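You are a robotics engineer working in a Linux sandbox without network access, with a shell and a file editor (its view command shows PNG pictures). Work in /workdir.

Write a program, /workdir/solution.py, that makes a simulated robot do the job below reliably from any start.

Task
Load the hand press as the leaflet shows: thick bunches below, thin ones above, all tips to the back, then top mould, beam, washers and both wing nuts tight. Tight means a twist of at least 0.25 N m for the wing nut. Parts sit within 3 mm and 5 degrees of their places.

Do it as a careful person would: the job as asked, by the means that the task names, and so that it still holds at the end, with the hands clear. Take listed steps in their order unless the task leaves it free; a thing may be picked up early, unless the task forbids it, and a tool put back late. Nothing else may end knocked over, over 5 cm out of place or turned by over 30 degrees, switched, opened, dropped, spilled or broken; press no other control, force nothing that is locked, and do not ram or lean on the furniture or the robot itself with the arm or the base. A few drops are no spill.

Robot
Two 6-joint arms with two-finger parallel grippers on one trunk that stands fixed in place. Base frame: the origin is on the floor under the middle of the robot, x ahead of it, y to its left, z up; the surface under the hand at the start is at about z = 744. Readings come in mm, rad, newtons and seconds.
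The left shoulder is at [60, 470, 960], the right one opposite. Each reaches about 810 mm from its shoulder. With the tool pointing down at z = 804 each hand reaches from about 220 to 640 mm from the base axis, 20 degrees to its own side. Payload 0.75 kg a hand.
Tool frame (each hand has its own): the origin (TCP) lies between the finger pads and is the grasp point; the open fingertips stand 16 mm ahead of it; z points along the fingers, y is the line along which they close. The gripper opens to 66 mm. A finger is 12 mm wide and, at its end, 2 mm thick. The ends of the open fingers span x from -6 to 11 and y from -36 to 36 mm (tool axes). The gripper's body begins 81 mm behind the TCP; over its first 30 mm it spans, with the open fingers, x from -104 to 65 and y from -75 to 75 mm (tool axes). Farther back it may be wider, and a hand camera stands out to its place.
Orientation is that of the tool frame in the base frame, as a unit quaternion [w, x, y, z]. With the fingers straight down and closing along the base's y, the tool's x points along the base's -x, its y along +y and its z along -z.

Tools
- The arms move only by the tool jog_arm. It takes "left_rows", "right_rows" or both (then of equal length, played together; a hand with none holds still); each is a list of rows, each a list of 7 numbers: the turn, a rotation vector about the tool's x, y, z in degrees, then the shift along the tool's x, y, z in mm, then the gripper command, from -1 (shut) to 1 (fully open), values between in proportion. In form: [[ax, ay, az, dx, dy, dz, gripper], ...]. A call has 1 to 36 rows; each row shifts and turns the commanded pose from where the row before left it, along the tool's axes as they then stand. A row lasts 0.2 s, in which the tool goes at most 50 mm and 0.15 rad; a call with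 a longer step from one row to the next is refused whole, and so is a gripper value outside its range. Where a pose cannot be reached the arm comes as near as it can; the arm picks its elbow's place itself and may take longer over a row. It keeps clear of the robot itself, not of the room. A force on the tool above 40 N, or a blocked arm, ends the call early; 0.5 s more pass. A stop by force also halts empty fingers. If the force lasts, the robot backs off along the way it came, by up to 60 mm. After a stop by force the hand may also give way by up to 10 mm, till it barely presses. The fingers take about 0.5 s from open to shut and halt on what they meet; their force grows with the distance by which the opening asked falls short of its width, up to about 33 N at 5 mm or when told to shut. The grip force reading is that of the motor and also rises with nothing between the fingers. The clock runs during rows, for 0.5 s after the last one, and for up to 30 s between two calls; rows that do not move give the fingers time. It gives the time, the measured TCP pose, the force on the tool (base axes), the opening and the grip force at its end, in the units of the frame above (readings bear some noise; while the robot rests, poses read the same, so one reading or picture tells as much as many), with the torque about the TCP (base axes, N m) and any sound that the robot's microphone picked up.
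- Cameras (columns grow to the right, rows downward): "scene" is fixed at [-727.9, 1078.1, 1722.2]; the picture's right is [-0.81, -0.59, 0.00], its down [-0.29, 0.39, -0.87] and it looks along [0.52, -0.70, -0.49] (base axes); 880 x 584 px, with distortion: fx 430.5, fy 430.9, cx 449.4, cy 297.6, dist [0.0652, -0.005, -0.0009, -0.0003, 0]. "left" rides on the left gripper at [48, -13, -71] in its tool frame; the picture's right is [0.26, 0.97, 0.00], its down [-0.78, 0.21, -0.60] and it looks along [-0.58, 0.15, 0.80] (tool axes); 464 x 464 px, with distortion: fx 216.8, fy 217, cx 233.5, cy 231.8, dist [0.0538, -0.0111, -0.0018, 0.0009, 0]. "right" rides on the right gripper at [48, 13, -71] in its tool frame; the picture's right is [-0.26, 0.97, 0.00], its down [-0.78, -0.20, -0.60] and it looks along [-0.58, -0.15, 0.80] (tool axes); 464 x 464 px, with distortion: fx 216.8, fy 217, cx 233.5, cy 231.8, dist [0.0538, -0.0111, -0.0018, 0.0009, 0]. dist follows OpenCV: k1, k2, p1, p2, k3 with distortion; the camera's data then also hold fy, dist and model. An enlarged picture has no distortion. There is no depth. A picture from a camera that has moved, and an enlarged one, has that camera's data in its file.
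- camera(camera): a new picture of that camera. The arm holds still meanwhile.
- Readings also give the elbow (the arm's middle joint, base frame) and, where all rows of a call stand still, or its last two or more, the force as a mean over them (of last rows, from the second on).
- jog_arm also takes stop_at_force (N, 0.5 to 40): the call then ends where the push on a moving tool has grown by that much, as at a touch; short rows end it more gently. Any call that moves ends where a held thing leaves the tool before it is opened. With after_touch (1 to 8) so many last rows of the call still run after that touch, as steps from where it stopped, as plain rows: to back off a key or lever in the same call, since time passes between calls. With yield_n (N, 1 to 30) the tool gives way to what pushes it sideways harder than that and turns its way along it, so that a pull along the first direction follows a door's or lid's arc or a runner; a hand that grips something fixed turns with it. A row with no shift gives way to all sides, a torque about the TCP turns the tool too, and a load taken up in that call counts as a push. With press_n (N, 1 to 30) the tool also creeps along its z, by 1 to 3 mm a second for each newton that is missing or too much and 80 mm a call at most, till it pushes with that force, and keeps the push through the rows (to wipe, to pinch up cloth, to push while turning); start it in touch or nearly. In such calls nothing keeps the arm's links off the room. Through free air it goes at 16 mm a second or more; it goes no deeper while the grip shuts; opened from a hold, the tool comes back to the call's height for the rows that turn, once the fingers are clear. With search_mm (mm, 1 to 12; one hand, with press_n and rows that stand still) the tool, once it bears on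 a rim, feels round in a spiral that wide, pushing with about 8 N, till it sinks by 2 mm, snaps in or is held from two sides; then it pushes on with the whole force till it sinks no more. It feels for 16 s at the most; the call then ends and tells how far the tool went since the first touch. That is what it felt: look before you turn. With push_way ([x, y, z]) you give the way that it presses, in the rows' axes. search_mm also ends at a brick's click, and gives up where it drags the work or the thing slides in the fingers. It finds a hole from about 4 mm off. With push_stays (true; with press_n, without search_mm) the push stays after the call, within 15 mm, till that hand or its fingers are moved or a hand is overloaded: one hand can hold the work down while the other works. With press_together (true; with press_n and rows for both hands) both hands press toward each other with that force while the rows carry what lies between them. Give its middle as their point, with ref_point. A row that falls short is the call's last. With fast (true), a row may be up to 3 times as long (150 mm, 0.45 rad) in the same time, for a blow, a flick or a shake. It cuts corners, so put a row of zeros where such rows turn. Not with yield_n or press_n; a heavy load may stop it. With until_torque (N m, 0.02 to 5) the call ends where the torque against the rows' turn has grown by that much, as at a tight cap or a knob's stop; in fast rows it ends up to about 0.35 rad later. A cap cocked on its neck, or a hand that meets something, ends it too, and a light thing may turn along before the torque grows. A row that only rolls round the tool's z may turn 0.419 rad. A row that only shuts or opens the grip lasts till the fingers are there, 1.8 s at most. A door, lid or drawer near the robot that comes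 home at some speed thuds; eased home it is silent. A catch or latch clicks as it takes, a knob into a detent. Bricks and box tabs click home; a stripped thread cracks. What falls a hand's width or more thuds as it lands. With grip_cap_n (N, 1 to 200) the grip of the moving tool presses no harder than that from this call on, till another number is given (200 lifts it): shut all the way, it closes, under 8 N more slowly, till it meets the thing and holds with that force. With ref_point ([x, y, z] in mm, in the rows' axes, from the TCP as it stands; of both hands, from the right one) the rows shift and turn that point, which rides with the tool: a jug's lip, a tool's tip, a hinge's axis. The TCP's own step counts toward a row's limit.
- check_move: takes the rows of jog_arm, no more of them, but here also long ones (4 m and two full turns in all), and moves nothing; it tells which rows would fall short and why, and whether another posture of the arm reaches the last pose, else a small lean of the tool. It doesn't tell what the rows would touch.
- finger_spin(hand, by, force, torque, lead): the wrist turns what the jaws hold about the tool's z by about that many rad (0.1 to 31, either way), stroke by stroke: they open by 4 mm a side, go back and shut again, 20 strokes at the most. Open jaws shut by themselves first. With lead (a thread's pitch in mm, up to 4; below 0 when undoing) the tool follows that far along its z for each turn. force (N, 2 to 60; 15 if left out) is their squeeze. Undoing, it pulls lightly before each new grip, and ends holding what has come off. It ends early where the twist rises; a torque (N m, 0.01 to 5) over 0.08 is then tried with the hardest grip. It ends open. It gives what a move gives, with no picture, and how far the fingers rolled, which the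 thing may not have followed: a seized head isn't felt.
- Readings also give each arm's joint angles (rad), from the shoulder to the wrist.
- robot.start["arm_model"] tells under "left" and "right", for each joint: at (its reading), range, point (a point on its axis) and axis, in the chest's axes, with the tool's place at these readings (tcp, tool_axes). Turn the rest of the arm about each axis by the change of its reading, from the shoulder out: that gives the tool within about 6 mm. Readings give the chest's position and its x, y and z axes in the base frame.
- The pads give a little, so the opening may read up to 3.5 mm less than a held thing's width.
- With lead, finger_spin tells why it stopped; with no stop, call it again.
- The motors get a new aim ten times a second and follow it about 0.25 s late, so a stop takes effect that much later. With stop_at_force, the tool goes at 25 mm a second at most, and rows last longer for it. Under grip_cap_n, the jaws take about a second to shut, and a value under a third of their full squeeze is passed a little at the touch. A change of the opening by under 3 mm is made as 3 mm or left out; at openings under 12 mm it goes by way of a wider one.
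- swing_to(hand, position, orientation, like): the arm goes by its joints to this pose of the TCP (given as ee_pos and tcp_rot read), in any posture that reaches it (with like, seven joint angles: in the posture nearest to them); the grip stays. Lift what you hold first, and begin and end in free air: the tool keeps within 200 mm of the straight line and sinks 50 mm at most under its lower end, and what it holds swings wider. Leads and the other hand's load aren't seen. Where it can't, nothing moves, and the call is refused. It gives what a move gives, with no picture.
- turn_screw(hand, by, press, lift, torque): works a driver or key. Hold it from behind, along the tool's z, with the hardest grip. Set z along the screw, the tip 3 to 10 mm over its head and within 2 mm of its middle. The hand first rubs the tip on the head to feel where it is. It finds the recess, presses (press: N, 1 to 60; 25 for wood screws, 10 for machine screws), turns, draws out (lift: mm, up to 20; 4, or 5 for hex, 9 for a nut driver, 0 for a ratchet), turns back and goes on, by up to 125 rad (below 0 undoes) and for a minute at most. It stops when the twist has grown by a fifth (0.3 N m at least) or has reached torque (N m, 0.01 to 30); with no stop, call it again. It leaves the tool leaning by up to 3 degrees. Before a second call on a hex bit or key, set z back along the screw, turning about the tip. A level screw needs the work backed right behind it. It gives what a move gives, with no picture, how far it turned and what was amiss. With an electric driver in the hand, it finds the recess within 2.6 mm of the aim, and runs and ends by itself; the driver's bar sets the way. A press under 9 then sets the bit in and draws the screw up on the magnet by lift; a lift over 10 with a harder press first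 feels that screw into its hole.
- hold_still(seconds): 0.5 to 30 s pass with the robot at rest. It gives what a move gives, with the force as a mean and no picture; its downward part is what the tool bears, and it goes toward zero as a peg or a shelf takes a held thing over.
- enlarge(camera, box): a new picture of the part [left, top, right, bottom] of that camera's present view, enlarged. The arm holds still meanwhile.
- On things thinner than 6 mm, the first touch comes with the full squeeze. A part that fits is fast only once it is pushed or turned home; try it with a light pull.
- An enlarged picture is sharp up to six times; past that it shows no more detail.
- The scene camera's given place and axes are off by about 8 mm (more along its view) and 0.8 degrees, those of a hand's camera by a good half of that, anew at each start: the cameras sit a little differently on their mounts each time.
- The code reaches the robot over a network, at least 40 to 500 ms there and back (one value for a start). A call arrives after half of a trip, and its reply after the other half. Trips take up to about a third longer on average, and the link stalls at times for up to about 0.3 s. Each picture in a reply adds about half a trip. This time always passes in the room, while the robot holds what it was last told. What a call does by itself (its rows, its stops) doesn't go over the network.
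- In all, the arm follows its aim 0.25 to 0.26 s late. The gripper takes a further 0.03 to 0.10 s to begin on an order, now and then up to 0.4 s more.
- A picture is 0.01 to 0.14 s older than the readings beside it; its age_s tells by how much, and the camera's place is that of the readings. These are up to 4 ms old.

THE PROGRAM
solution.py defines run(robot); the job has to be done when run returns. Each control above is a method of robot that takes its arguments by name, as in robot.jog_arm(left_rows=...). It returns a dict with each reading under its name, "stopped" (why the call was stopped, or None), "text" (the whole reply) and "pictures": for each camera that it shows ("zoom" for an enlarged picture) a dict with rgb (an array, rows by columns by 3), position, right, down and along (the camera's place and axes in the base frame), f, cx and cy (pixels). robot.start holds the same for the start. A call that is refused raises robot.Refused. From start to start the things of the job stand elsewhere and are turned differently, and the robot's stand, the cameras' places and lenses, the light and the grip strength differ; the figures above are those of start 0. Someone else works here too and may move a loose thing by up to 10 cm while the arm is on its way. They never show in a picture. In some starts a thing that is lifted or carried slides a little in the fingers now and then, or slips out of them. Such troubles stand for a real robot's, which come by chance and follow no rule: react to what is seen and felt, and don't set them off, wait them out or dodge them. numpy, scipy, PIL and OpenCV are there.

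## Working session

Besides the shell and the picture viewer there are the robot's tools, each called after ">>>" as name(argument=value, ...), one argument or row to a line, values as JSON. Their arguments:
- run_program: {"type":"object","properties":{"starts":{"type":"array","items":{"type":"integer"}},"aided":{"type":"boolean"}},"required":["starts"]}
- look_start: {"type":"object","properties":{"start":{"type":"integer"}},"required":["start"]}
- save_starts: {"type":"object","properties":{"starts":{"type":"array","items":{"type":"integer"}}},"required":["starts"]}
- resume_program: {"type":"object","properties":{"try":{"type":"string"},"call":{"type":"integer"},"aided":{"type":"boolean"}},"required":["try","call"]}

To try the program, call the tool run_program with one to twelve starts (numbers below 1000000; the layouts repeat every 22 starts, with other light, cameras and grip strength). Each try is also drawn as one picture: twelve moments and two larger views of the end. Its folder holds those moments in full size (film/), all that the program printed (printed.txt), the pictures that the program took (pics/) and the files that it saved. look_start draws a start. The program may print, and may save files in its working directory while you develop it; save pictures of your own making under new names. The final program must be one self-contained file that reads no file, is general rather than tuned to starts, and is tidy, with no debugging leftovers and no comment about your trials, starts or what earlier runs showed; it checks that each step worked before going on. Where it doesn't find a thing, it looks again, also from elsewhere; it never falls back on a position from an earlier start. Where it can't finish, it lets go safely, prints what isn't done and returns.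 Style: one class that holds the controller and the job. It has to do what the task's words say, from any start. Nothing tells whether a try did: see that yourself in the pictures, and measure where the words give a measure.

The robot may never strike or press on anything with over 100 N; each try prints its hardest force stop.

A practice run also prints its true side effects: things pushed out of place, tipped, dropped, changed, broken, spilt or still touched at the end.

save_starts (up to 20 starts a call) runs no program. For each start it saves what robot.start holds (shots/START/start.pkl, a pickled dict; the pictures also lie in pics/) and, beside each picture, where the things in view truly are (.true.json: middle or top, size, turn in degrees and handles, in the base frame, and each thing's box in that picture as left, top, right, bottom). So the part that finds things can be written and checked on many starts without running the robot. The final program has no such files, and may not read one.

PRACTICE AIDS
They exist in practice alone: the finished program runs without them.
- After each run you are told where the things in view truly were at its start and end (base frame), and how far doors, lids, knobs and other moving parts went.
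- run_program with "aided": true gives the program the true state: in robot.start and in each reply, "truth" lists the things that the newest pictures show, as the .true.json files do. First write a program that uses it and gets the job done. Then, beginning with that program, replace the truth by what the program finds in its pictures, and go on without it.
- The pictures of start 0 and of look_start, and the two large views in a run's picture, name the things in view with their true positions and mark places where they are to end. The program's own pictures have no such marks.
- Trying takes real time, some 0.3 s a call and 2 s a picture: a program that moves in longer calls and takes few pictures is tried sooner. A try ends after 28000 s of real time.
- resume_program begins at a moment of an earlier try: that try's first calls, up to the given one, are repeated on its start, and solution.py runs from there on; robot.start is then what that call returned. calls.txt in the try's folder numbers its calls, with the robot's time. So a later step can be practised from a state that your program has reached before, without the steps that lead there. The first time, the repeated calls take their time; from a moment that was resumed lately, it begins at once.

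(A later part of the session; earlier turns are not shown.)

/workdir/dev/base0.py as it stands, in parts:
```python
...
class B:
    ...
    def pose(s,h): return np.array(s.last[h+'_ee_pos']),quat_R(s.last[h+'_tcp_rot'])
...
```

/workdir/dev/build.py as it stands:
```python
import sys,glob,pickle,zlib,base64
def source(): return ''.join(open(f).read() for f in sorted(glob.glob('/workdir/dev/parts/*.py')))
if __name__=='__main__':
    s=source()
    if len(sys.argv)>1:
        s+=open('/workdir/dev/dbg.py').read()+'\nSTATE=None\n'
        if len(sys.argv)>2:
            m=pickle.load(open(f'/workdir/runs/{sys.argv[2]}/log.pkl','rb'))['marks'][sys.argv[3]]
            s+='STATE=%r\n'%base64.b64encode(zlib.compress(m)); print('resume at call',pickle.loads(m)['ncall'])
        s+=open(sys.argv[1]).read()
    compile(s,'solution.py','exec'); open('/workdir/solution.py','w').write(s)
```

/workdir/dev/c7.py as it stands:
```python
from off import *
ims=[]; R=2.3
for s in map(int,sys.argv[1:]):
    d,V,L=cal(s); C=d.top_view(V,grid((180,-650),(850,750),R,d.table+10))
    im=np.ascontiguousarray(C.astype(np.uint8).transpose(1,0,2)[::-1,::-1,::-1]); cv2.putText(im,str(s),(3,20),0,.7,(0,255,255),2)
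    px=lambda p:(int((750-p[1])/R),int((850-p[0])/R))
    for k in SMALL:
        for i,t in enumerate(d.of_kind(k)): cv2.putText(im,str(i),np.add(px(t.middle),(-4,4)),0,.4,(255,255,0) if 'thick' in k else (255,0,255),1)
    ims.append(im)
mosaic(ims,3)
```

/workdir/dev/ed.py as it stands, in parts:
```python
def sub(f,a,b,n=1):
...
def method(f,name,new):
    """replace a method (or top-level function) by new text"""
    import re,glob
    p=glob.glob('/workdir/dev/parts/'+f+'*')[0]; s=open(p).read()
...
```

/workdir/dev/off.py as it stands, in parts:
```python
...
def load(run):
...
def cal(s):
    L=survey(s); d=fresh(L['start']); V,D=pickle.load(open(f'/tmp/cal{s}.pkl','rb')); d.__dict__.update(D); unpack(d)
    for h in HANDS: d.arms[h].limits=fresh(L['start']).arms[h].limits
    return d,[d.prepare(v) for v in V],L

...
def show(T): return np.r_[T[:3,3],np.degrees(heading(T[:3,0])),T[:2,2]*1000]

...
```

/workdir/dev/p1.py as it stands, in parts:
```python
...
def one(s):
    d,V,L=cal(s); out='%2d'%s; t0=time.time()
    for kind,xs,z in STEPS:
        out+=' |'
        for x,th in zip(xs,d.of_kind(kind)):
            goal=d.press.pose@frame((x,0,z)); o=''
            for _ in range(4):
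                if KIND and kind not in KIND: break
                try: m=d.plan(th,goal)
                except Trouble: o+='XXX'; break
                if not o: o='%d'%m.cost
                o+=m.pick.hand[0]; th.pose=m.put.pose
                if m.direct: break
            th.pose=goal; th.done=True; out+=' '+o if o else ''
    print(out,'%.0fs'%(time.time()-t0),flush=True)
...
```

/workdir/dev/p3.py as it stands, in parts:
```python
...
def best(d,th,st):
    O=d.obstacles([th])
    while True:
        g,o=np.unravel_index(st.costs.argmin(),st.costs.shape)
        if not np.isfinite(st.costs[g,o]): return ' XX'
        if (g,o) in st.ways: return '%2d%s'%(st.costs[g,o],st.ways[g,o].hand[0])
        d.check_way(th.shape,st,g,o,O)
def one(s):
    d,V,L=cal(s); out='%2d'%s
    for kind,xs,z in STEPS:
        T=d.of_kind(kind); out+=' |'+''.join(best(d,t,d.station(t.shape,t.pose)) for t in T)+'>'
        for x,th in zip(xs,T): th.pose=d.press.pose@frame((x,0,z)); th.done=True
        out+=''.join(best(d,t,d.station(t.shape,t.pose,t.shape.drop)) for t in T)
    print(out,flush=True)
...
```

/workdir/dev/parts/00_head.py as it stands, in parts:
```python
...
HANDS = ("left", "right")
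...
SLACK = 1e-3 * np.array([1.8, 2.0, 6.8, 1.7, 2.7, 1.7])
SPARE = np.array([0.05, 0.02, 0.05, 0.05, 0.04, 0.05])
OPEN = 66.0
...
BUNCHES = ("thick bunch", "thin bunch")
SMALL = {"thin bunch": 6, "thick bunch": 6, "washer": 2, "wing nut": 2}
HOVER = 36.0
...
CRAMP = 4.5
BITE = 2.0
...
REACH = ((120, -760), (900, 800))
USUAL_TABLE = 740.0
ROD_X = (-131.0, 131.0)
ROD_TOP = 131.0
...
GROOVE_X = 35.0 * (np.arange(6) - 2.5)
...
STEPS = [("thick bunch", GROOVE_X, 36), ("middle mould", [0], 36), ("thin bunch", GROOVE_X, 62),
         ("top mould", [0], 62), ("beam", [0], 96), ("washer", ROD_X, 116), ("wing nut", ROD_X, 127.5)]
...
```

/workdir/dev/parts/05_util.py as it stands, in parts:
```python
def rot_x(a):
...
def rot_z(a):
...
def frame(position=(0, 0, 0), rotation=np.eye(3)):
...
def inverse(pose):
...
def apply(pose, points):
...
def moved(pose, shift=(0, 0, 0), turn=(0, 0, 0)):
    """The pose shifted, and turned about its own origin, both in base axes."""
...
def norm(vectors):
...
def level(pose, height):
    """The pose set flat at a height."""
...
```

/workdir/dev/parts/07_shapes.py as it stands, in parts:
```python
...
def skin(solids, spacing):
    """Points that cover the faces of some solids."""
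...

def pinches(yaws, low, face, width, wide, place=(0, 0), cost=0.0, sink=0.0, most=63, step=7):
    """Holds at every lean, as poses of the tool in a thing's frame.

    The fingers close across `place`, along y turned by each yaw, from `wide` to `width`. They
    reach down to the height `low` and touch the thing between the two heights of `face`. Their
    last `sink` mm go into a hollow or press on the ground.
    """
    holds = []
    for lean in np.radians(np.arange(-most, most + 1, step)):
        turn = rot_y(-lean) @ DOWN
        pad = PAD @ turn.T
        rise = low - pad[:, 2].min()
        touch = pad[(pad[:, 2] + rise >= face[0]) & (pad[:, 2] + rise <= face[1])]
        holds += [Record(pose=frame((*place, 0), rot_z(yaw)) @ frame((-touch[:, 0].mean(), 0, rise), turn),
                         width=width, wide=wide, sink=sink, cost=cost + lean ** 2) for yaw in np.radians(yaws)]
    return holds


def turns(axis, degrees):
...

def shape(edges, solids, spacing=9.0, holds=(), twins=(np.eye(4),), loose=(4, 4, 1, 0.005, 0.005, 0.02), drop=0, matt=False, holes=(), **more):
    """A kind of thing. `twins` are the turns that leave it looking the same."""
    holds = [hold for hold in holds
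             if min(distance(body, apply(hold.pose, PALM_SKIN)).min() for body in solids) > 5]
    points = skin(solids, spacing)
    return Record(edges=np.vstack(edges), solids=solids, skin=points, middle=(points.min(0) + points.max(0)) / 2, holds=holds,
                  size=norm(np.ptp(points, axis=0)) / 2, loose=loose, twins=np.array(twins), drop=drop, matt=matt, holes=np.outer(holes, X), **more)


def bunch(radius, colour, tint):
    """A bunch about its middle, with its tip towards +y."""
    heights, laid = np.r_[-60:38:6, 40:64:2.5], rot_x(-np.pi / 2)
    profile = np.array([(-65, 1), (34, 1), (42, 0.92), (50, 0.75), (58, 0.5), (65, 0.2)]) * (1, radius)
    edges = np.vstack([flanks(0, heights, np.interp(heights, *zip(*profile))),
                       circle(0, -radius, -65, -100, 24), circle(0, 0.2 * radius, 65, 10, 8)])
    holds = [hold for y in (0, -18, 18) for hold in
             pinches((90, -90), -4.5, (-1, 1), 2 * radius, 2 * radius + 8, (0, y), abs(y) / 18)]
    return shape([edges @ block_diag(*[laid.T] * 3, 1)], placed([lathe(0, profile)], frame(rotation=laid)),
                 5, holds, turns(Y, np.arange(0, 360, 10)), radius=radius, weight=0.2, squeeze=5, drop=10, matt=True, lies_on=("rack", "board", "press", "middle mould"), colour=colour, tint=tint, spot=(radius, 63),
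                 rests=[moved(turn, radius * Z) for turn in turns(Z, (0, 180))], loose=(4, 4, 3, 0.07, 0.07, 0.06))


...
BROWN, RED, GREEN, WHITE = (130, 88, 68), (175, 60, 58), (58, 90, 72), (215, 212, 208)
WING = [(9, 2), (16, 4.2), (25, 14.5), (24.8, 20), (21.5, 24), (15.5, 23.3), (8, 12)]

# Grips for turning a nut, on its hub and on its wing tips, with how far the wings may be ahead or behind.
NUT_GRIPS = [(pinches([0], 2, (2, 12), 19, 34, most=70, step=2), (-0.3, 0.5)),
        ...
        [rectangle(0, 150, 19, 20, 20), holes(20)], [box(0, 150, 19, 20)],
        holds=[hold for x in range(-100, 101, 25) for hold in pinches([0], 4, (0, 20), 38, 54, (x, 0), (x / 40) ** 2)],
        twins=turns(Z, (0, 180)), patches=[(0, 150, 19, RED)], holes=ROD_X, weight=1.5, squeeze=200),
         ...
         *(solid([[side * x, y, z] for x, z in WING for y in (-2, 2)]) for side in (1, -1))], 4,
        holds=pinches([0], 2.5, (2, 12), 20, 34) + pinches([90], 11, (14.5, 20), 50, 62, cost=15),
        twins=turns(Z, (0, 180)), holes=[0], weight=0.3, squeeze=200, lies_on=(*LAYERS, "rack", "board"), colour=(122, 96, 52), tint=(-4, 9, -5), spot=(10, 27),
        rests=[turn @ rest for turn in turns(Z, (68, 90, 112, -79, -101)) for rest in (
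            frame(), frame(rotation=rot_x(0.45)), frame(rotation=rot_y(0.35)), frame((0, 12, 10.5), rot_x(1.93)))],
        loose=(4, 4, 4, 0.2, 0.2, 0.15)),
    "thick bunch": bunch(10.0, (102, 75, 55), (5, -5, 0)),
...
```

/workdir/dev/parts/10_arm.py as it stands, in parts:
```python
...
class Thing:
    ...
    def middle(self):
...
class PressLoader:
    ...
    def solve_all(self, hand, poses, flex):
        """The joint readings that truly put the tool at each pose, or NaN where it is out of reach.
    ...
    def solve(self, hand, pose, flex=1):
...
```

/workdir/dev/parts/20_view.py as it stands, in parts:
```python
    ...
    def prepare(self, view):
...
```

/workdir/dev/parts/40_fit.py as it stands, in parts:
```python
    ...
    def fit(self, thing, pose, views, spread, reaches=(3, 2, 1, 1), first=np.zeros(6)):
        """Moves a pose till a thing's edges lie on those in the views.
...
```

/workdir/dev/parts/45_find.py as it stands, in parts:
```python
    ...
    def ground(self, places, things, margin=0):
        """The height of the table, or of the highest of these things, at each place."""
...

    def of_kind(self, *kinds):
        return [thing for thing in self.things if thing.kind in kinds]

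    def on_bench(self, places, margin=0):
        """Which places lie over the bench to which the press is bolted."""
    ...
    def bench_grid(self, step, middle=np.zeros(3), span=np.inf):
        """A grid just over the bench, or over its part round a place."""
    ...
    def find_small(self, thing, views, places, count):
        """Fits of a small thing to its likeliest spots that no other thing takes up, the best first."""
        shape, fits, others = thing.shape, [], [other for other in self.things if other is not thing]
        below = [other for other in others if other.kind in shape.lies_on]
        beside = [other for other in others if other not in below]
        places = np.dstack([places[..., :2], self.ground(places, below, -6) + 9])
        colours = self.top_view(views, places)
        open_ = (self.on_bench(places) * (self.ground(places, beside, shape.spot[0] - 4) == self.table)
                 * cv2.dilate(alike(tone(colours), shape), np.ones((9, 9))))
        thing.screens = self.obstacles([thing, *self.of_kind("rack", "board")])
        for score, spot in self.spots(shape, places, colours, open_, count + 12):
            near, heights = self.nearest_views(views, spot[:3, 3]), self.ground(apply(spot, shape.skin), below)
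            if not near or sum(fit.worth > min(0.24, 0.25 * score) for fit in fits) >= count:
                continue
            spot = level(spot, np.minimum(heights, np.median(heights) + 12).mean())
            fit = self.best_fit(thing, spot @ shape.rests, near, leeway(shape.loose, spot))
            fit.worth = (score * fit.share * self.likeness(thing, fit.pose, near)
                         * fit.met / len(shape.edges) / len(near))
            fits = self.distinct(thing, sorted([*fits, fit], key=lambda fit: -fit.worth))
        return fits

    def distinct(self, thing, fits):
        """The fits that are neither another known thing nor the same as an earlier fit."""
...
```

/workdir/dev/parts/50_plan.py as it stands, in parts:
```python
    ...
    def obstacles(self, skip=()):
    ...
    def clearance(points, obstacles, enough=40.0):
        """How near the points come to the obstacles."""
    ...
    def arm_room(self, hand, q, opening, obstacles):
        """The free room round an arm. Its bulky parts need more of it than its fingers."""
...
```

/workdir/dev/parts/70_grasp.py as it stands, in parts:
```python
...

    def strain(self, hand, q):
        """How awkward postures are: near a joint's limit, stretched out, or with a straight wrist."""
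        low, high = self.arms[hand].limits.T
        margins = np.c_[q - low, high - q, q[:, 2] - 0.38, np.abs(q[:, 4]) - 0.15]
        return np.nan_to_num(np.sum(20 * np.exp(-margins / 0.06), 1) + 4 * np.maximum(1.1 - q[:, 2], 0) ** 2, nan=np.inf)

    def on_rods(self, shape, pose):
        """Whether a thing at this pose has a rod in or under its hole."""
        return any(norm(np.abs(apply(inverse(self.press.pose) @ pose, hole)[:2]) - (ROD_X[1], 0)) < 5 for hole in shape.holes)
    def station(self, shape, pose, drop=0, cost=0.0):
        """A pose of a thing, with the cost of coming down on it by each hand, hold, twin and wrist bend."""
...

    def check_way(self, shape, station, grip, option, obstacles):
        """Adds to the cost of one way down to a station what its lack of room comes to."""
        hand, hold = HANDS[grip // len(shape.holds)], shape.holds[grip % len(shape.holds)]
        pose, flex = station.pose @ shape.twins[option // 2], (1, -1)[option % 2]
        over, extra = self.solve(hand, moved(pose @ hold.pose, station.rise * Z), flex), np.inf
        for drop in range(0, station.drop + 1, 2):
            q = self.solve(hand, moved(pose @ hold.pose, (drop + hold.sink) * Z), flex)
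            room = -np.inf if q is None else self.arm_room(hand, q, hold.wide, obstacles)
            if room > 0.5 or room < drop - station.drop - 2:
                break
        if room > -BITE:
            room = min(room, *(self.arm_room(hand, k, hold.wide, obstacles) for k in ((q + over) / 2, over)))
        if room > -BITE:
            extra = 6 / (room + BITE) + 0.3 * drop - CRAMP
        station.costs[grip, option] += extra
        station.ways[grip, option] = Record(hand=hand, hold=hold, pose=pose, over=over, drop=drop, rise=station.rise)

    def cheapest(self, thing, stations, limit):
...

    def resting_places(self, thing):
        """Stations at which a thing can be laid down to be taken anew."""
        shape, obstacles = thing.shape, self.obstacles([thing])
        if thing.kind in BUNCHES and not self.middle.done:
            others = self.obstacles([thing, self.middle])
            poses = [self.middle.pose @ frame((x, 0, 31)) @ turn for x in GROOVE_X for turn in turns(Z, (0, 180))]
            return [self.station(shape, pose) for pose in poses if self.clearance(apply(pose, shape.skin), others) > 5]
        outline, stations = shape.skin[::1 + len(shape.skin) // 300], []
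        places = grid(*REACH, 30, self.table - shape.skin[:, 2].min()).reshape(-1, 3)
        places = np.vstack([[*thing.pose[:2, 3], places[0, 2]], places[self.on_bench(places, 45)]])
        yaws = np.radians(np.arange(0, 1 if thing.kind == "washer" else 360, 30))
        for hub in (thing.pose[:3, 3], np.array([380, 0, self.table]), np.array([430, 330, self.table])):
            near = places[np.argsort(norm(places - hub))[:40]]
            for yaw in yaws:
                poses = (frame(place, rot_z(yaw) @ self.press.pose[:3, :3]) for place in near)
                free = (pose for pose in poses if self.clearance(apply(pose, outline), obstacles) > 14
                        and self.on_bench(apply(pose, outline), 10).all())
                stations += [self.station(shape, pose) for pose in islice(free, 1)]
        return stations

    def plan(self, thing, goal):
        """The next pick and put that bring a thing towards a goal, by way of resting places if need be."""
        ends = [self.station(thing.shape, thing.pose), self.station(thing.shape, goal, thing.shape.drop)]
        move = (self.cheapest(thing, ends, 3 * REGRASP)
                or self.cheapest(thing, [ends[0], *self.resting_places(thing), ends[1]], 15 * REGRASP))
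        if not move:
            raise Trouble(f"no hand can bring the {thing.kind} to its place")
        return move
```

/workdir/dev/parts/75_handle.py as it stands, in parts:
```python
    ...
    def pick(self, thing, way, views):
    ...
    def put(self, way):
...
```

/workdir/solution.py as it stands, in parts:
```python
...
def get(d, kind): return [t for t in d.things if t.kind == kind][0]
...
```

```bash
cd /workdir/dev && cat > /tmp/e.py <<'E'
from ed import *
sub('45','''    def of_kind(self''','''    def grounded(self, shape, pose):
        """The pose, raised out of the table if it has been measured too low."""
        return moved(pose, max(self.table - np.percentile(apply(pose, shape.skin)[:, 2], 5), 0) * Z)

    def of_kind(self''')
sub('45','''            fits = self.distinct(thing, sorted(''','''            fit.pose = self.grounded(shape, fit.pose)
            fits = self.distinct(thing, sorted(''')
sub('07','''    holds = [hold for y in (0, -18, 18) for hold in
             pinches((90, -90), -4.5, (-1, 1), 2 * radius, 2 * radius + 8, (0, y), abs(y) / 18)]''',
'''    holds = [hold for y in (0, -17, 17, -34, 34, -50, 50) for width in [2 * np.interp(y, *zip(*profile))]
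             for hold in pinches((90, -90), -4.5, (-1, 1), width, width + 8, (0, y), abs(y / 17) ** 3)]''')
sub('70','< 0.55)','< 0.65)')
sub('off.py','''    return d,[d.prepare(v) for v in V],L''','''    for t in d.of_kind(*SMALL): t.pose=d.grounded(t.shape,t.pose)
    return d,[d.prepare(v) for v in V],L''')
E
PYTHONPATH=. python3 /tmp/e.py && time python3 p3.py
```

```text
 1 | 0r 1r 0r 1r 0r 0r> 3l 4l 4l 6l 9l 6r | 0l> 1l | 1r 0r 2r 1r 1r 1r> 3l 4l 4l 5l 7l 5r | 0l> 1l | 0l> 4l | 0l 0l> 2l 2r |15l 1l> 1l 1r
 0 | 3r 1r 0r 2r 1r11r> 4l 3l 3l 4l 6l 8l | 0l> 0l | 0r 1r 1r 1r 0r28r> 3l 3l 3l 4l 5l 6l | 0l> 0l | 0l> 3l | 0l 0l> 2l 3l | 0l 2l> 0l23r
 2 | 2r 0r 1r 0r 0r 2r> 4l 3l 4l 4l 6l 8l | 0l> 0l | 0r 1r 0r 0r 1r 1r> 3l 3l 3l 4l 5l 7l |21l> 0l | 0l> 4l | 0l 0l> 2l 2r | 1l 1l> 0l 5r
 4 | 0r 0r 1r 1r 0r 2r> 4l 3l 3l 4l 6l 6r | 0l> 0l | 0r 1r 1r 1r 1r 0r> 3l 3l 3l 4l 5l 5r | 0l> 0l | 0l> 1l | 0l 0l> 2l 2r | XX 1l> 0l 1r
 5 | 1r 1r 0r 2r 0r 2r> 3l 3l 3l 4l 4l 6l | 0l> 0l | 0r 1r 1r 1r 1r 1r> 3l 3l 3l 4l 4l 5l |22l> 0l | 0l> 5l | 0l 0l> 2l 2r | 0l 1l> 2l 1r
 3 | 0r 0r 0r 0r 1r 0r> 4l 4l 6l 7l 5r 4r | 0l> 2l | 5r 1r 1r 1r 0r17r> 3l 4l 4l 6l 5r 4r | 0l> 1l | 0l> 3r | 0l 0l> 2l 2r | 0l 0l>15l 0r
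 6 | 1r 1r 0r 0r 0r 7r> 4l 3l 3l 3l 4l 6l | 0l> 0l | 0r 1r 1r 1r 1r 0r> 3l 3l 3l 3l 4l 5l | 0l> 0l | 0l> 1l | 0l 0l> 2l 2r | 3l 1l> 0l 3l
 7 | 0r 0r 1r 3r 0r 0r> 4l 3l 3l 3l 4l 5l | 0l> 0l | 0r 1r 1r 1r 1r 1r> 3l 3l 3l 3l 4l 5l |21l> 0l | 0l> 1l | 0l 0l> 2l 2r | 2l 1l> 0l 1l
 9 | 0r 0r 0r 0r 1r12r> 4l 3l 3l 3l 4r 3r | 0l> 0l | 0r 1r 1r 1r 0r 1r> 3l 3l 3l 3l 4r 3r | 0l> 0l | 0l> 1l | 0l 0l> 2l 2r | 1l 0l> 0l 0r
 8 | 1r 1r 1r 0r 0r 1r> 9l15l16r 9r 6r 4r | 0l>40r | 1r 1r 1r 1r 0r 1r> 7l11l11r 7r 5r 4r | 2l>11r | 0l> 8r | 0l 0l> 2l 2r | 0l 4l>16l 1r
10 | 1r 0r 1r 0r 0r 0r> 4l 3l 3l 3l 4l 5l | 0l> 0l | 0r 1r 1r 0r 1r 1r> 3l 3l 3l 3l 3l 4l |22l> 0l | 0l> 1l | 0l 0l> 2l 2r | 0l16l> 0l 1r
11 | 1r 1r 0r 1r 9r 2r> 4l 3l 3l 4l 5l 5r | 0l> 0l | 1r 0r 0r 1r 0r 1r> 3l 3l 3l 4l 5l 4r | 0l> 0l | 0l> 1l | 0l 0l> 2l 2r | 0l15l> 0l 1r
13 | 0r 0r 2r 1r 1r 0r> 4l 3l 3l 3l 3l 5l | 0l> 0l | 0r 1r 1r 1r 1r 1r> 3l 3l 3l 3l 3l 4l | 9l> 0l | 0l> 1l | 0l 0l> 2l 2l |15l 1l> 0l 3l
12 | 0r 0r 0r 0r 1r 0r> 4l 5l 7l 8l13l14r | 0l> 3l | 1r 1r 1r 1r 1r 1r> 4l 4l 5l 7l 9l11r | 1l> 2l | 0l> XX | 0l 0l> 2l 2r | 6l 0l>15l 3r
14 | 0r 0r 1r 0l 1r 1r> 4l 4l 3l 3l 3l 4l | 0l> 0l | 1r 1r 1r 1r 1r 1r> 3l 3l 3l 3l 3l 3l | 0l> 0l | 0l> 1l | 0l 0l> 2l 2l | 1l 0l> 0l 3l
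15 | 0r 1r 2r 3r 5r10r> 4l 3l 3l 3l 3l 4l | 0l> 0l | 0r 1r 1r 1r 1r 0r> 3l 3l 3l 3l 3l 4l | 0l> 0l | 0l> 1l | 0l 0l> 2l 2l | 0l 1l> 0l 3l
16 | 0r 0r 0r 0r 0r 7r> 4l 4l 5l 5r 4r 4r | 0r> 1r | 0r 1r 0r 1r 1r 1r> 3l 4l 5l 4r 3r 3r | 0l> 1r | 0l> 3l | 0l 0l> 2l 2r | 4l 3l> 0l 0r
17 | 1r 0r 1r 0r 0r50r> 4l 3l 4l 4l 6l 8l | 0l> 0l | 1r 1r 1r 1r 0r 1r> 3l 3l 4l 4l 5l 7l | 2l> 0l | 0l> 5l | 0l 0l> 2l 2r | 0l 1l> 1l12r
19 | 0r 1r 4r 0r 0r 1r> 4l 4l 5l 7l 6r 4r | 0l> 2l | 1r 1r 1r 2r 1r 0r> 3l 3l 4l 6l 5r 4r | 0l> 1l | 0l> 3l | 0l 0l> 2l 2r | XX 0l> 0l 1r
18 | 1r 6r 0r 5r 1r 1r> 4l 6l 7l10l11r 7r | 0l> 7l | 0r 0r 0r 1r 1r 2r> 4l 4l 6l 8l 9r 6r | 0l> 5l | 0l>15l | 0l 0l> 2l 2r | 0l 0l> 3l 3r
real	0m9.615s
user	0m16.623s
sys	0m0.698s
```

```bash
cd /workdir/dev && time python3 p1.py
```

```text
 1 | 38rl 41rl 43rl 41rl 25r 21r | 16l | 34rl 34rl 44r 30r 24r 21r | 32ll | 20l | 16l 30l | 45l 32lr 4s
 0 | 43rl 39rl 39rl 40rl 43rl 55r | 15l | 33rl 34rl 34rl 35rl 35rl 94rl | 30ll | 17l | 16l 19l | 15l 72lr 7s
 2 | 39rl 38rl 38rl 40rl 41rl 57rl | 15l | 33rl 34rl 34rl 34rl 36r 30r | 68l | 17l | 16l 22l | 16l 39lr 6s
 3 | 38rl 39rl 31r 23r 30r 21r | 17l | 39rl 38r 28r 23r 22r 44r | 33ll | 36lr | 17l 33lr | 45l 31lr 5s
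 4 | 39rl 37rl 44r 30r 44rl 47rr | 16l | 33rl 34rl 34r 28r 23r 20r | 16l | 16l | 16l 18l | XXX 24l 4s
 5 | 41rl 38rl 39rl 48rl 42rl 34r | 15l | 33rl 34rl 34rl 34rl 29l 29r | 77ll | 24l | 16l 18l | 18l 34lr 5s
 6 | 39rl 37rl 37rl 37rl 41rl 46rl | 14l | 33rl 34rl 44r 31r 24r 21r | 14l | 15l | 16l 17l | 18l 17l 4s
 8 | 46rl 54rl 34r 50r 21r 21r | 90r | 39rl 38r 28r 24r 21r 19r | 70lrr | 42lr | 17l 33lr | 46l 36lr 3s
 9 | 38rl 33r 25r 21r 20r 31r | 14l | 38r 29r 24r 21r 20r 18r | 14l | 15l | 16l 17l | 16l 17l 1s
 7 | 39rl 37rl 38rl 41rl 43r 43rl | 14l | 33rl 34rl 34rl 37rl 31r 26r | 59l | 15l | 16l 17l | 16l 17l 6s
10 | 41rl 40rl 40rl 41rl 43rl 34r | 14l | 33rl 34rl 34l 38l 32r 26r | 58l | 16l | 16l 17l | 15l 47l 4s
11 | 40rl 38rl 40r 40rl 48rl 46rr | 15l | 34rl 33rl 30r 25r 21r 20r | 16l | 16l | 16l 19l | 15l 62lr 4s
12 | 42rl 42rl 46rl 48rl 49r 33r | 18l | 35rl 36rl 37rl 39rl 37r 29r | 19l | XXX | 17l 34lr | 45l 35lr 6s
13 | 38rl 37rl 39rl 38rl 40r 33r | 14l | 33rl 34rl 34rl 31l 33r 30r | 32l | 15l | 16l 17l | 45l 17l 5s
15 | 40rl 38rl 39rl 41rl 42rl 51rl | 14l | 33rl 26l 28l 34rl 34rl 30r | 14l | 15l | 16l 17l | 15l 17l 5s
16 | 34r 27r 22r 21r 22r 39r | 16r | 29r 25r 21r 20r 19r 19r | 30lr | 17l | 16l 33lr | 19l 35lr 1s
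14 | XXX XXX 102ll 18l XXX 28l | 14l | 35rl 34rl 42l 25l 22l 22l | 15l | 15l | 16l 17l | 15l 16l 11s
17 | 40rl 47rl 40rl 42rl 42rl 131rl | 15l | 34rl 34rl 34rl 35rl 38rl 34r | 17l | 21l | 16l 20l | 16l 52lr 7s
18 | 41rl 46rl 44rl 41r 28r 25r | 22l | 34rl 35rl 36rl 31r 26r 25r | 45ll | 37l | 17l 34lr | 18l 35lr 4s
19 | 38rl 40rl 32r 24r 22r 21r | 17l | 34rl 37r 28r 25r 21r 19r | 16l | 19l | 16l 33lr | XXX 31lr 2s
real	0m49.834s
user	1m33.771s
sys	0m0.631s
```

```bash
cd /workdir/dev && cat > p6.py <<'E'
from off import *
def ex(d,h,T,f):
    lim=d.arms[h].limits.copy(); d.arms[h].limits=np.array([[-9,9]]*6); q=d.solve_all(h,T,f); d.arms[h].limits=lim
    return q,np.nan_to_num(np.maximum(lim[:,0]-q,q-lim[:,1]).max(1),nan=9)
for s,kind,z in ((12,'beam',96),(8,'middle mould',36)):
    d,V,L=cal(s); print(show(d.press.pose))
    for k,xs,zz in STEPS:
        for x,th in zip(xs,d.of_kind(k)): th.pose=d.press.pose@frame((x,0,zz)); th.done=True
        if k==kind: break
    sh=th.shape; st=d.station(sh,th.pose); O=d.obstacles([th])
    T=(th.pose@sh.twins@np.array([h.pose for h in sh.holds])[:,None]).reshape(-1,4,4)
    for h in HANDS:
        for f in (1,-1):
            q,a=ex(d,h,T,f); q2,b=ex(d,h,frame(st.rise*Z)@T,f)
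            for k in np.argsort(np.maximum(a,b))[:3]:
                if a[k]<9: print(h,f,apply(inverse(th.pose),T[k][:3,3]).round(),T[k][:3,2],round(a[k],2),round(b[k],2),q[k],q2[k],d.arm_room(h,q[k],54,O).round(1))
    print(sorted({(round(np.degrees(np.arcsin(h.pose[0,2])))) for h in sh.holds if 80<h.pose[0,3]<120}))
E
python3 p6.py; python3 c7.py 8 12 14
```

```text
[637.33  60.26 734.86 -98.44   0.     0.  ]
right 1 [94.  0. 20.] [ 0.13  0.88 -0.45] 0.03 -0.05 [ 0.44  1.23  0.54  1.19  0.96 -1.49] [ 0.43  1.15  0.53  1.13  1.   -1.39] 4.0
right 1 [96. -0. 12.] [ 0.13  0.88 -0.45] 0.04 -0.04 [0.43 1.24 0.55 1.2  0.95 1.63] [0.43 1.16 0.55 1.15 0.99 1.72] 4.0
right 1 [97. -0. 21.] [ 0.12  0.82 -0.56] 0.05 0.01 [ 0.45  1.25  0.42  0.99  1.02 -1.3 ] [ 0.45  1.21  0.34  0.93  1.09 -1.19] 4.0
right -1 [94.  0. 20.] [ 0.13  0.88 -0.45] 0.03 -0.05 [ 0.44  1.23  0.54 -1.95 -0.94  1.65] [ 0.43  1.15  0.53 -2.01 -0.98  1.75] 4.0
right -1 [96. -0. 12.] [ 0.13  0.88 -0.45] 0.04 -0.04 [ 0.43  1.24  0.55 -1.94 -0.94 -1.51] [ 0.43  1.16  0.55 -1.99 -0.97 -1.42] 4.0
right -1 [97. -0. 21.] [ 0.12  0.82 -0.56] 0.05 0.01 [ 0.45  1.25  0.42 -2.16 -1.    1.84] [ 0.45  1.21  0.34 -2.21 -1.08  1.96] 4.0
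[-63, -56, -49, -42, -35, -28, -21, -14, -7, 0, 7, 14, 21, 28, 35, 42]
[628.7  -43.21 738.07 -95.21   0.     0.  ]
right 1 [35. -5. 38.] [ 0.83 -0.08 -0.56] -0.1 -0.27 [ 0.8   1.1   0.88 -1.13  0.8   1.58] [ 0.8   0.93  0.84 -0.97  0.91  1.34] 13.1
right 1 [35. -8. 31.] [ 0.83 -0.08 -0.56] -0.1 -0.28 [ 0.81  1.11  0.89 -1.15  0.79 -1.53] [ 0.81  0.92  0.87 -0.99  0.89 -1.77] 13.1
right 1 [35. -9. 32.] [ 0.75 -0.07 -0.66] -0.09 -0.25 [ 0.79  1.11  0.82 -0.92  0.83 -1.75] [ 0.79  0.95  0.75 -0.78  0.98 -1.97] 13.1
right -1 [35. -5. 38.] [ 0.83 -0.08 -0.56] -0.1 -0.27 [ 0.8   1.1   0.88  2.01 -0.79 -1.56] [ 0.8   0.93  0.84  2.17 -0.89 -1.81] 13.1
right -1 [35. -8. 31.] [ 0.83 -0.08 -0.56] -0.1 -0.28 [ 0.81  1.11  0.89  1.99 -0.78  1.61] [ 0.81  0.92  0.87  2.15 -0.88  1.37] 13.1
right -1 [35. -9. 32.] [ 0.75 -0.07 -0.66] -0.09 -0.25 [ 0.79  1.11  0.82  2.22 -0.82  1.39] [ 0.79  0.95  0.75  2.36 -0.97  1.17] 13.1
[]
```

View /tmp/m.png

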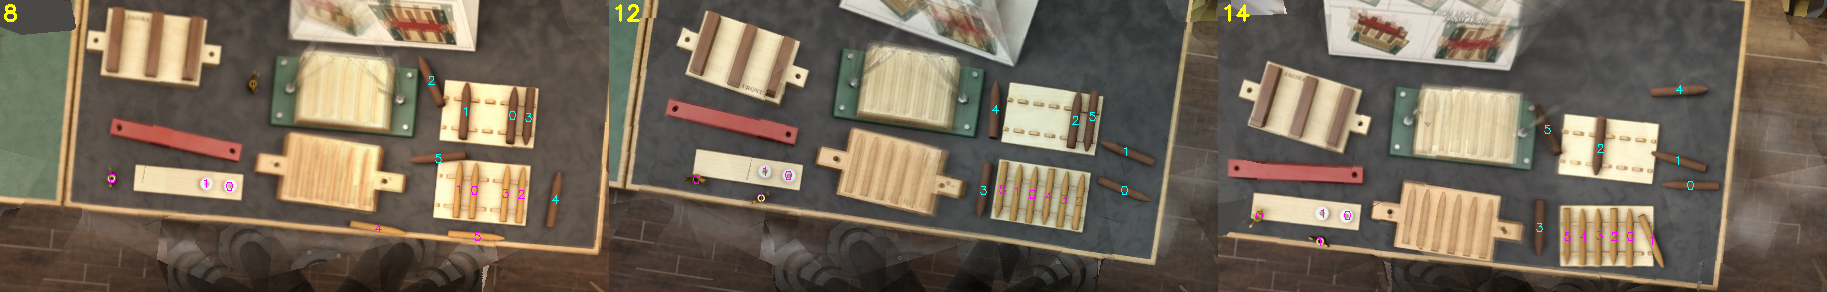

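```bash
cd /workdir/dev && python3 - <<'E'
import json,glob
for s in range(20):
    T=[]
    for f in glob.glob(f'/workdir/shots/{s}/pics/*scene*.true.json'):
        J=json.load(open(f)); J=J if isinstance(J,list) else J.get('things',J)
        T+=[t for t in J if 'nut' in t['name'] and t.get('tilt',0)>3]
    if T: print(s,[(t['centre'],t['yaw'],t['tilt']) for t in T])
E
```

```text
(no output)
```

```bash
cd /workdir/dev && cat > /tmp/q.py <<'E'
from off import *
for s in range(20):
    d,V,L=cal(s); T=[t for t in L['start'].get('truth',[]) if 'nut' in t['name']]
    print(s,[(t['centre'],t.get('tilt')) for t in T if t.get('tilt',0)>3],[(n.pose[:3,3].round(),round(np.degrees(np.arccos(n.pose[2,2])))) for n in d.of_kind('wing nut') if n.pose[2,2]<.97],round(d.table))
print(T)
E
PYTHONPATH=. python3 /tmp/q.py
```

```text
Traceback (most recent call last):
  File "/tmp/q.py", line 1, in <module>
    from off import *
  File "/workdir/dev/off.py", line 4, in <module>
    open('/tmp/sol_%d.py'%os.getpid(),'w').write(build.source()); exec(compile(build.source(),'/tmp/sol_%d.py'%os.getpid(),'exec'))
                                                                  ~~~~^^^^^^^^^^^^^^^^^^^^^^^^^^^^^^^^^^^^^^^^^^^^^^^^^^^^^^^^^^^^^
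  File "/tmp/sol_7287.py", line 8, in <module>
    import cv2
ModuleNotFoundError: No module named 'cv2'
```

```bash
cd /workdir/dev && cat > py <<'E'
#!/bin/bash
cd /workdir/dev; PYTHONPATH=/workdir/dev:$PYTHONPATH python3 "$@"
E
chmod +x py; ./py /tmp/q.py
```

```text
0 [] [(array([288., 407., 746.]), 17), (array([309., 496., 747.]), 22)] 745
1 [] [] 732
2 [] [(array([355., 636., 732.]), 18)] 731
3 [] [] 747
4 [] [(array([237., 456., 747.]), 99)] 736
5 [] [] 733
6 [] [] 734
7 [] [] 734
8 [] [] 738
9 [] [(array([284., 511., 736.]), 18)] 733
10 [] [(array([373., 585., 750.]), 14)] 745
11 [] [] 749
12 [] [(array([442., 547., 740.]), 25)] 735
13 [] [] 741
14 [] [] 744
15 [] [] 751
16 [] [(array([227., 308., 737.]), 29)] 734
17 [] [] 732
18 [] [] 743
19 [] [(array([271., 404., 745.]), 118)] 731
[]
```

```bash
cd /workdir/dev && cat > /tmp/e.py <<'E'
from ed import *
sub('00','SPARE = np.array([0.05, 0.02, 0.05, 0.05, 0.04, 0.05])','SPARE = np.array([0.03, 0.004, 0.03, 0.03, 0.02, 0.03])')
sub('07','''# Grips for turning''','''LYING = frame((0, 12, 10.5), rot_x(1.93))

# Grips for turning''')
sub('07','''WING = [(9, 2), (16, 4.2), (25, 14.5), (24.8, 20), (21.5, 24), (15.5, 23.3), (8, 12)]

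''','''WING = [(9, 2), (16, 4.2), (25, 14.5), (24.8, 20), (21.5, 24), (15.5, 23.3), (8, 12)]
''')
sub('07','''cost=0.0, sink=0.0, most=63, step=7):''','''cost=0.0, sink=0.0, most=63, step=7, rest=np.eye(4)):''')
sub('07','''    last `sink` mm go into a hollow or press on the ground.''','''    last `sink` mm go into a hollow or press on the ground. All this is for the thing at `rest`.''')
sub('07','''Record(pose=frame((*place, 0), rot_z(yaw)) @''','''Record(pose=inverse(rest) @ frame((*place, 0), rot_z(yaw)) @''')
sub('07','''pinches([90], 11, (14.5, 20), 50, 62, cost=15),''','''pinches([90], 11, (14.5, 20), 50, 62, cost=15)
        + pinches((90, -90), -2, (1, 5), 50, 62, (0, -4), 20, 3, 49, rest=LYING),''')
sub('07','frame((0, 12, 10.5), rot_x(1.93)))]','LYING)]')
sub('07','''pinches([0], 4, (0, 20), 38, 54, (x, 0), (x / 40) ** 2)],''','''pinches([0], 4, (0, 20), 38, 54, (x, 0), (x / 40) ** 2, most=70)], drop=6,''')
method('70','strain','''
    def strain(self, hand, q):
        """How awkward postures are: near a joint's limit, stretched out, or with a straight wrist."""
        low, high = self.arms[hand].limits.T
        margins = np.c_[q - low, high - q, q[:, 2] - 0.36, np.abs(q[:, 4]) - 0.15] - 0.01
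        strain = np.sum(20 * np.exp(-margins / 0.06), 1) + 4 * np.maximum(1.1 - q[:, 2], 0) ** 2
        return np.where(margins.min(1) > 0, strain, np.inf)
''')
method('70','station','''
    def station(self, shape, pose, goal=False, cost=0.0):
        """A pose of a thing, with the cost of coming down on it by each hand, hold, twin and wrist bend."""
        rise = max(HOVER, self.on_rods(shape, pose) * (self.table + ROD_TOP + 15 - pose[2, 3]))
        poses = pose @ (turns(Z, range(0, 360, 10)) if goal and len(shape.holes) == 1 else shape.twins)
        tools, drop = poses @ np.array([hold.pose for hold in shape.holds])[:, None], goal * shape.drop
        upright = (tools[..., 2, 2] < -0.3) & (np.abs(tools[..., 2, 1]) < 0.65)
        costs, tools = np.full((2, *upright.shape, 2), np.inf), tools[upright]
        for (h, hand), (f, flex) in product(enumerate(HANDS), enumerate((1, -1))) if len(tools) else ():
            q, over = (self.solve_all(hand, frame(up * Z) @ tools, flex) for up in (min(drop, 6), rise))
            costs[h, ..., f][upright] = np.where(np.abs(over - q).max(1) < 1.2, 20 * tools[:, 2, 1] ** 2
                                                 + np.maximum(self.strain(hand, q), self.strain(hand, over)), np.inf)
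        costs += cost + CRAMP + np.array([hold.cost for hold in shape.holds])[:, None, None]
        return Record(poses=poses, rise=rise, drop=drop, costs=costs.reshape(2 * len(shape.holds), -1), ways={})
''')
method('70','check_way','''
    def check_way(self, shape, station, grip, option, obstacles):
        """Adds to the cost of one way down to a station what its lack of room comes to."""
        hand, hold = HANDS[grip // len(shape.holds)], shape.holds[grip % len(shape.holds)]
        pose, flex = station.poses[option // 2], (1, -1)[option % 2]
        over, room = self.solve(hand, moved(pose @ hold.pose, station.rise * Z), flex), -np.inf
        for drop in range(0, station.drop + 1, 2):
            q = self.solve(hand, moved(pose @ hold.pose, (drop + hold.sink) * Z), flex)
            if q is not None:
                room = self.arm_room(hand, q, hold.wide, obstacles)
                if room > 0.5 or room < drop - station.drop - 2:
                    break
        if room > -BITE and q is not None:
            room = min(room, *(self.arm_room(hand, k, hold.wide, obstacles) for k in ((q + over) / 2, over)))
        station.costs[grip, option] += 6 / (room + BITE) + 0.3 * drop - CRAMP if room > -BITE else np.inf
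        station.ways[grip, option] = Record(hand=hand, hold=hold, pose=pose, over=over, drop=drop, rise=station.rise)
''')
method('70','resting_places','''
    def resting_places(self, thing):
        """Stations at which a thing can be laid down to be taken anew: free grooves, and free places on the bench."""
        shape, obstacles, stations = thing.shape, self.obstacles([thing]), []
        if thing.kind in BUNCHES and not self.middle.done:
            others = self.obstacles([thing, self.middle])
            poses = [self.middle.pose @ frame((x, 0, 31)) @ turn for x in GROOVE_X for turn in turns(Z, (0, 180))]
            stations = [self.station(shape, pose) for pose in poses if self.clearance(apply(pose, shape.skin), others) > 5]
        outline, places = shape.skin[::1 + len(shape.skin) // 300], self.bench_grid(20).reshape(-1, 3)[:, :2]
        places = np.vstack([thing.pose[:2, 3], places[self.on_bench(np.c_[places, 0 * places[:, 0]], 40)]])
        for hub, tilt, yaw in product((thing.pose[:2, 3], *HUBS), shape.tilts, range(0, 1 if thing.kind == "washer" else 360, 30)):
            turn = self.press.pose[:3, :3] @ rot_z(np.radians(yaw)) @ rot_x(tilt)
            height = self.table - (shape.skin @ turn[2]).min()
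            poses = (frame((*place, height), turn) for place in places[np.argsort(norm(places - hub))[:80]])
            free = (pose for pose in poses if self.clearance(apply(pose, outline), obstacles, 15) > 14
                    and self.on_bench(apply(pose, outline), 10).all())
            stations += [self.station(shape, pose, cost=2) for pose in islice(free, 1)]
        return stations
''')
sub('70','self.station(thing.shape, goal, thing.shape.drop)]','self.station(thing.shape, goal, True)]')
sub('07','drop=0, matt=False, holes=(), **more):','drop=0, matt=False, holes=(), tilts=(0,), **more):')
sub('07','drop=drop, matt=matt,','drop=drop, matt=matt, tilts=tilts,')
sub('07','''        loose=(4, 4, 4, 0.2, 0.2, 0.15)),''','''        tilts=(0, 0.45, 1.93), loose=(4, 4, 4, 0.2, 0.2, 0.15)),''')
sub('00','USUAL_TABLE','HUBS = ((380, 0), (430, 330), (330, -80))\nUSUAL_TABLE')
sub('p3.py','t.pose,t.shape.drop)','t.pose,True)')
sub('p1.py',"o+=m.pick.hand[0]; th.pose=m.put.pose","o+=m.pick.hand[0]; th.pose=m.put.pose; o+='_'*(kind=='thick bunch' and th.pose[2,3]<d.table+15)\n                if kind=='wing nut' and th.pose[2,2]>.5: th.pose=level(th.pose,d.table)")
E
./py /tmp/e.py && sed -i "s/'_'\*(kind=='thick bunch' and th.pose\[2,3\]<d.table+15)/'_'*int(kind=='thick bunch' and th.pose[2,3]<d.table+15)/" p1.py && time python3 p1.py
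```

```text
 1 | 38rl 41rl 43rl 42rl 25r 21r | 16l | 38rl 37rl 41r 29r 24r 21r | 42ll | 22l | 16l 29l | 45l 20l 7s
 0 | 43rl 39rl 38rl 40rl 43rl 52r | 15l | 37rl 38rl 38rl 38rl 43rl 97rl | 34ll | 17l | 16l 19l | 15l 19l 14s
 2 | 41rl 37rl 38rl 39rl 41rl 56rl | 15l | 37rl 38rl 38rl 38rl 35r 29r | 67l | 17l | 16l 22l | 15l 18l 11s
 3 | 38rl 39rl 30r 23r 29r 21r | 17l | 42rl 36r 27r 23r 22r 44r | 37ll | 39lr | 17l 37lr | 15l 34lr 7s
 4 | 39rl 37rl 40r 29r 43rl 47rr | 16l | 37rl 41rl 33r 27r 23r 20r | 16l | 16l | 16l 18l | XXX 17l 7s
 5 | 41rl 38rl 39rl 48rl 39rl 33r | 15l | 37rl 38rl 38rl 38rl 28l 28r | 79ll | 23l | 16l 18l | 15l 23l 10s
 6 | 38rl 37rl 37rl 37rl 43r 45rl | 14l | 37rl 38rl 41r 30r 24r 21r | 14l | 15l | 16l 17l | 18l 16l 8s
 8 | 45rl 48r 33r 47r 21r 20r | 90r | 43rl 36r 27r 24r 21r 19r | 69lrr | 45lr | 17l 37lr | 16l 39lr 5s
 9 | 41rl 32r 24r 21r 20r 30r | 14l | 36r 28r 23r 21r 19r 18r | 14l | 15l | 16l 17l | 16l 16l 2s
 7 | 39rl 37rl 38rl 41rl 40r 45rl | 14l | 37rl 38rl 37rl 47l 31r 26r | 58l | 15l | 16l 17l | 16l 16l 10s
11 | 40rl 38rl 38r 40rl 48rl 46rr | 15l | 38rl 37rl 29r 24r 21r 20r | 16l | 16l | 16l 19l | 15l 48l 7s
10 | 42rl 40rl 40rl 41rl 43rl 33r | 14l | 37rl 38rl 34l 37l 31r 26r | 58l | 16l | 16l 17l | 15l 46l 8s
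13 | 38rl 37rl 39rl 38rl 37r 28r | 14l | 37rl 38rl 38rl 30l 32r 30r | 30l | 15l | 16l 17l | 45l 16l 8s
12 | 41rl 42rl 45rl 47rl 45r 31r | 18l | 38rl 39rl 41rl 42rl 35r 29r | 19l | XXX | 17l 38lr | 21l 36lr 9s
14 | 38r_l 37r_l 38r_l 18l 38r_l 28l | 14l | 38rl 38rl 41l 25l 22l 22l | 15l | 15l | 16l 17l | 15l 15l 7s
16 | 33r 26r 22r 21r 21r 38r | 16r | 29r 24r 21r 19r 19r 19r | 35lr | 17l | 16l 39r | 17l 37lr 2s
15 | 40rl 38rl 39rl 41rl 42rl 51rl | 14l | 37rl 25l 29l 38rl 49r 30r | 14l | 15l | 16l 17l | 15l 16l 8s
18 | 40rl 45rl 43rl 40r 27r 24r | 22l | 38rl 39rl 40rl 31r 25r 24r | 48ll | 36l | 17l 38lr | 15l 35lr 8s
17 | 40rl 47rl 39rl 40rl 43rl 128rl | 15l | 38rl 38rl 38rl 39rl 46r 34r | 17l | 21l | 16l 20l | 15l 18l 12s
19 | 38rl 45r 30r 24r 21r 21r | 17l | 38rl 35r 27r 24r 21r 19r | 16l | 19l | 16l 37lr | 115ll 22l 4s
real	1m17.717s
user	2m32.180s
sys	0m0.699s
```

```bash
cd /workdir/dev && python3 p3.py 4 12 19; sed -i 's/q,a=ex(d,h,T,f)/q,a=ex(d,h,frame(6*Z)@T,f)/; s/,(8,.middle mould.,36)/,/' p6.py; python3 p6.py; cat > /tmp/q.py <<'E'
from off import *
d,V,L=cal(4); th=d.of_kind('wing nut')[0]; sh=th.shape; st=d.station(sh,th.pose); O=d.obstacles([th])
for g,h in enumerate(sh.holds):
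    if h.cost<15: continue
    for o in range(4):
        c=st.costs[g,o]
        if np.isfinite(c) and o%2==0: d.check_way(sh,st,g,o,O); print(g,o,round(np.degrees(np.arccos(-h.pose[2,2]))),round(c),st.costs[g,o],(st.poses[o//2]@h.pose)[:3,2])
E
./py /tmp/q.py
```

```text
 4 | 0r 0r 1r 1r 0r 2r> 4l 3l 3l 4l 5l 6r | 0l> 0l | 0r 1r 1r 1r 1r 0r> 3l 3l 3l 4l 5l 5r | 0l> 0l | 0l> 1l | 0l 0l> 2l 2r | XX 1l> 0l 0r
12 | 0r 0r 0r 0r 1r 0r> 4l 4l 6l 8l12l13r | 0l> 3l | 1r 1r 1r 1r 1r 1r> 4l 4l 5l 7l 9l10r | 0l> 2l | 0l> XX | 0l 0l> 2l 2r | 6l 0l> 0l 1r
19 | 0r 1r 4r 0r 0r 1r> 4l 4l 5l 6l 6r 4r | 0l> 2l | 1r 1r 1r 2r 1r 0r> 3l 3l 4l 5l 5r 4r | 0l> 1l | 0l> 3l | 0l 0l> 2l 2r |20l 0l> 0l 0r
[637.33  60.26 734.86 -98.44   0.     0.  ]
right 1 [94.  0. 20.] [ 0.13  0.88 -0.45] 0.0 -0.06 [ 0.44  1.22  0.54  1.18  0.96 -1.48] [ 0.43  1.15  0.53  1.13  1.   -1.39] 10.0
right 1 [96. -0. 12.] [ 0.13  0.88 -0.45] 0.01 -0.06 [0.43 1.23 0.55 1.2  0.95 1.64] [0.43 1.16 0.55 1.15 0.99 1.72] 10.0
right 1 [93.  0. 19.] [ 0.14  0.93 -0.34] 0.01 -0.07 [ 0.42  1.23  0.6   1.38  0.95 -1.66] [ 0.42  1.15  0.62  1.34  0.96 -1.58] 10.0
right -1 [94.  0. 20.] [ 0.13  0.88 -0.45] 0.0 -0.06 [ 0.44  1.22  0.54 -1.96 -0.95  1.66] [ 0.43  1.15  0.53 -2.01 -0.98  1.75] 10.0
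right -1 [96. -0. 12.] [ 0.13  0.88 -0.45] 0.01 -0.06 [ 0.43  1.23  0.55 -1.95 -0.94 -1.5 ] [ 0.43  1.16  0.55 -1.99 -0.97 -1.42] 10.0
right -1 [93.  0. 19.] [ 0.14  0.93 -0.34] 0.01 -0.07 [ 0.42  1.23  0.6  -1.76 -0.93  1.49] [ 0.42  1.15  0.62 -1.8  -0.95  1.56] 10.0
[-70, -63, -56, -49, -42, -35, -28, -21, -14, -7, 0, 7, 14, 21, 28, 35, 42]
22 0 42 37 inf [ 0.83  0.14 -0.53]
23 0 35 33 inf [ 0.88  0.19 -0.43]
33 2 35 34 inf [ 0.88  0.19 -0.43]
34 2 42 31 inf [ 0.83  0.14 -0.53]
38 0 160 26 inf [-0.79 -0.38 -0.48]
40 0 153 26 inf [-0.72 -0.38 -0.58]
42 0 146 26 inf [-0.64 -0.38 -0.67]
44 0 139 26 inf [-0.55 -0.37 -0.75]
46 0 132 26 inf [-0.45 -0.35 -0.82]
48 0 125 26 inf [-0.35 -0.33 -0.88]
49 0 97 36 inf [ 0.11 -0.2  -0.97]
50 0 118 26 inf [-0.24 -0.31 -0.92]
51 0 104 28 inf [-0.01 -0.24 -0.97]
52 0 111 26 inf [-0.12 -0.28 -0.95]
53 0 111 26 inf [-0.12 -0.28 -0.95]
54 0 104 27 inf [-0.01 -0.24 -0.97]
55 0 118 26 inf [-0.24 -0.31 -0.92]
56 0 97 35 inf [ 0.11 -0.2  -0.97]
57 0 125 27 inf [-0.35 -0.33 -0.88]
59 0 132 27 inf [-0.45 -0.35 -0.82]
61 0 139 28 inf [-0.55 -0.37 -0.75]
63 0 146 28 inf [-0.64 -0.38 -0.67]
65 0 153 29 inf [-0.72 -0.38 -0.58]
67 0 160 29 inf [-0.79 -0.38 -0.48]
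```

```bash
cd /workdir/dev && cat > /tmp/e.py <<'E'
from ed import *
sub('07','''for x in range(-100, 101, 25) for hold in pinches([0], 4, (0, 20), 38, 54, (x, 0), (x / 40) ** 2, most=70)], drop=6,''','''for x in range(-120, 121, 10) for hold in pinches([0], 5, (0, 20), 38, 54, (x, 0), abs(x) / 25 + (x / 85) ** 10)], drop=6,''')
E
./py /tmp/e.py;  K=beam python3 p1.py | tr -d '|' | tr '\n' ';'; cat > /tmp/q.py <<'E'
from off import *
d,V,L=cal(12)
for k,xs,zz in STEPS[:4]:
    for x,th in zip(xs,d.of_kind(k)): th.pose=d.press.pose@frame((x,0,zz)); th.done=True
th=d.beam
for _ in range(3):
    m=d.plan(th,d.press.pose@frame((0,0,96))); print(m.pick.hand,m.pick.hold.pose[:3,3],m.put.drop,m.put.over,show(m.put.pose)); th.pose=m.put.pose
    if m.direct: break
E
./py /tmp/q.py
```

```text
 0      16l   0s; 1      21l   0s; 2      17l   0s; 4      15l   0s; 5      22l   0s; 6      15l   0s; 3      37lr   0s; 7      15l   0s; 9      15l   0s;10      16l   0s;11      15l   0s; 8      44lr   0s;13      15l   0s;14      15l   0s;15      15l   0s;16      16l   0s;17      22l   0s;12      87lr   1s;19      17l   0s;18      36l   0s;left [ 4.1  0.  21. ] 0 [0.93 0.77 1.29 0.05 1.08 2.33] [363.    45.64 734.86  81.56   0.     0.  ]
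right [-108.      0.     22.24] 0 [ 0.43  1.12  0.51  0.97  1.05 -1.27] [637.33  60.26 830.86  81.56   0.     0.  ]
```

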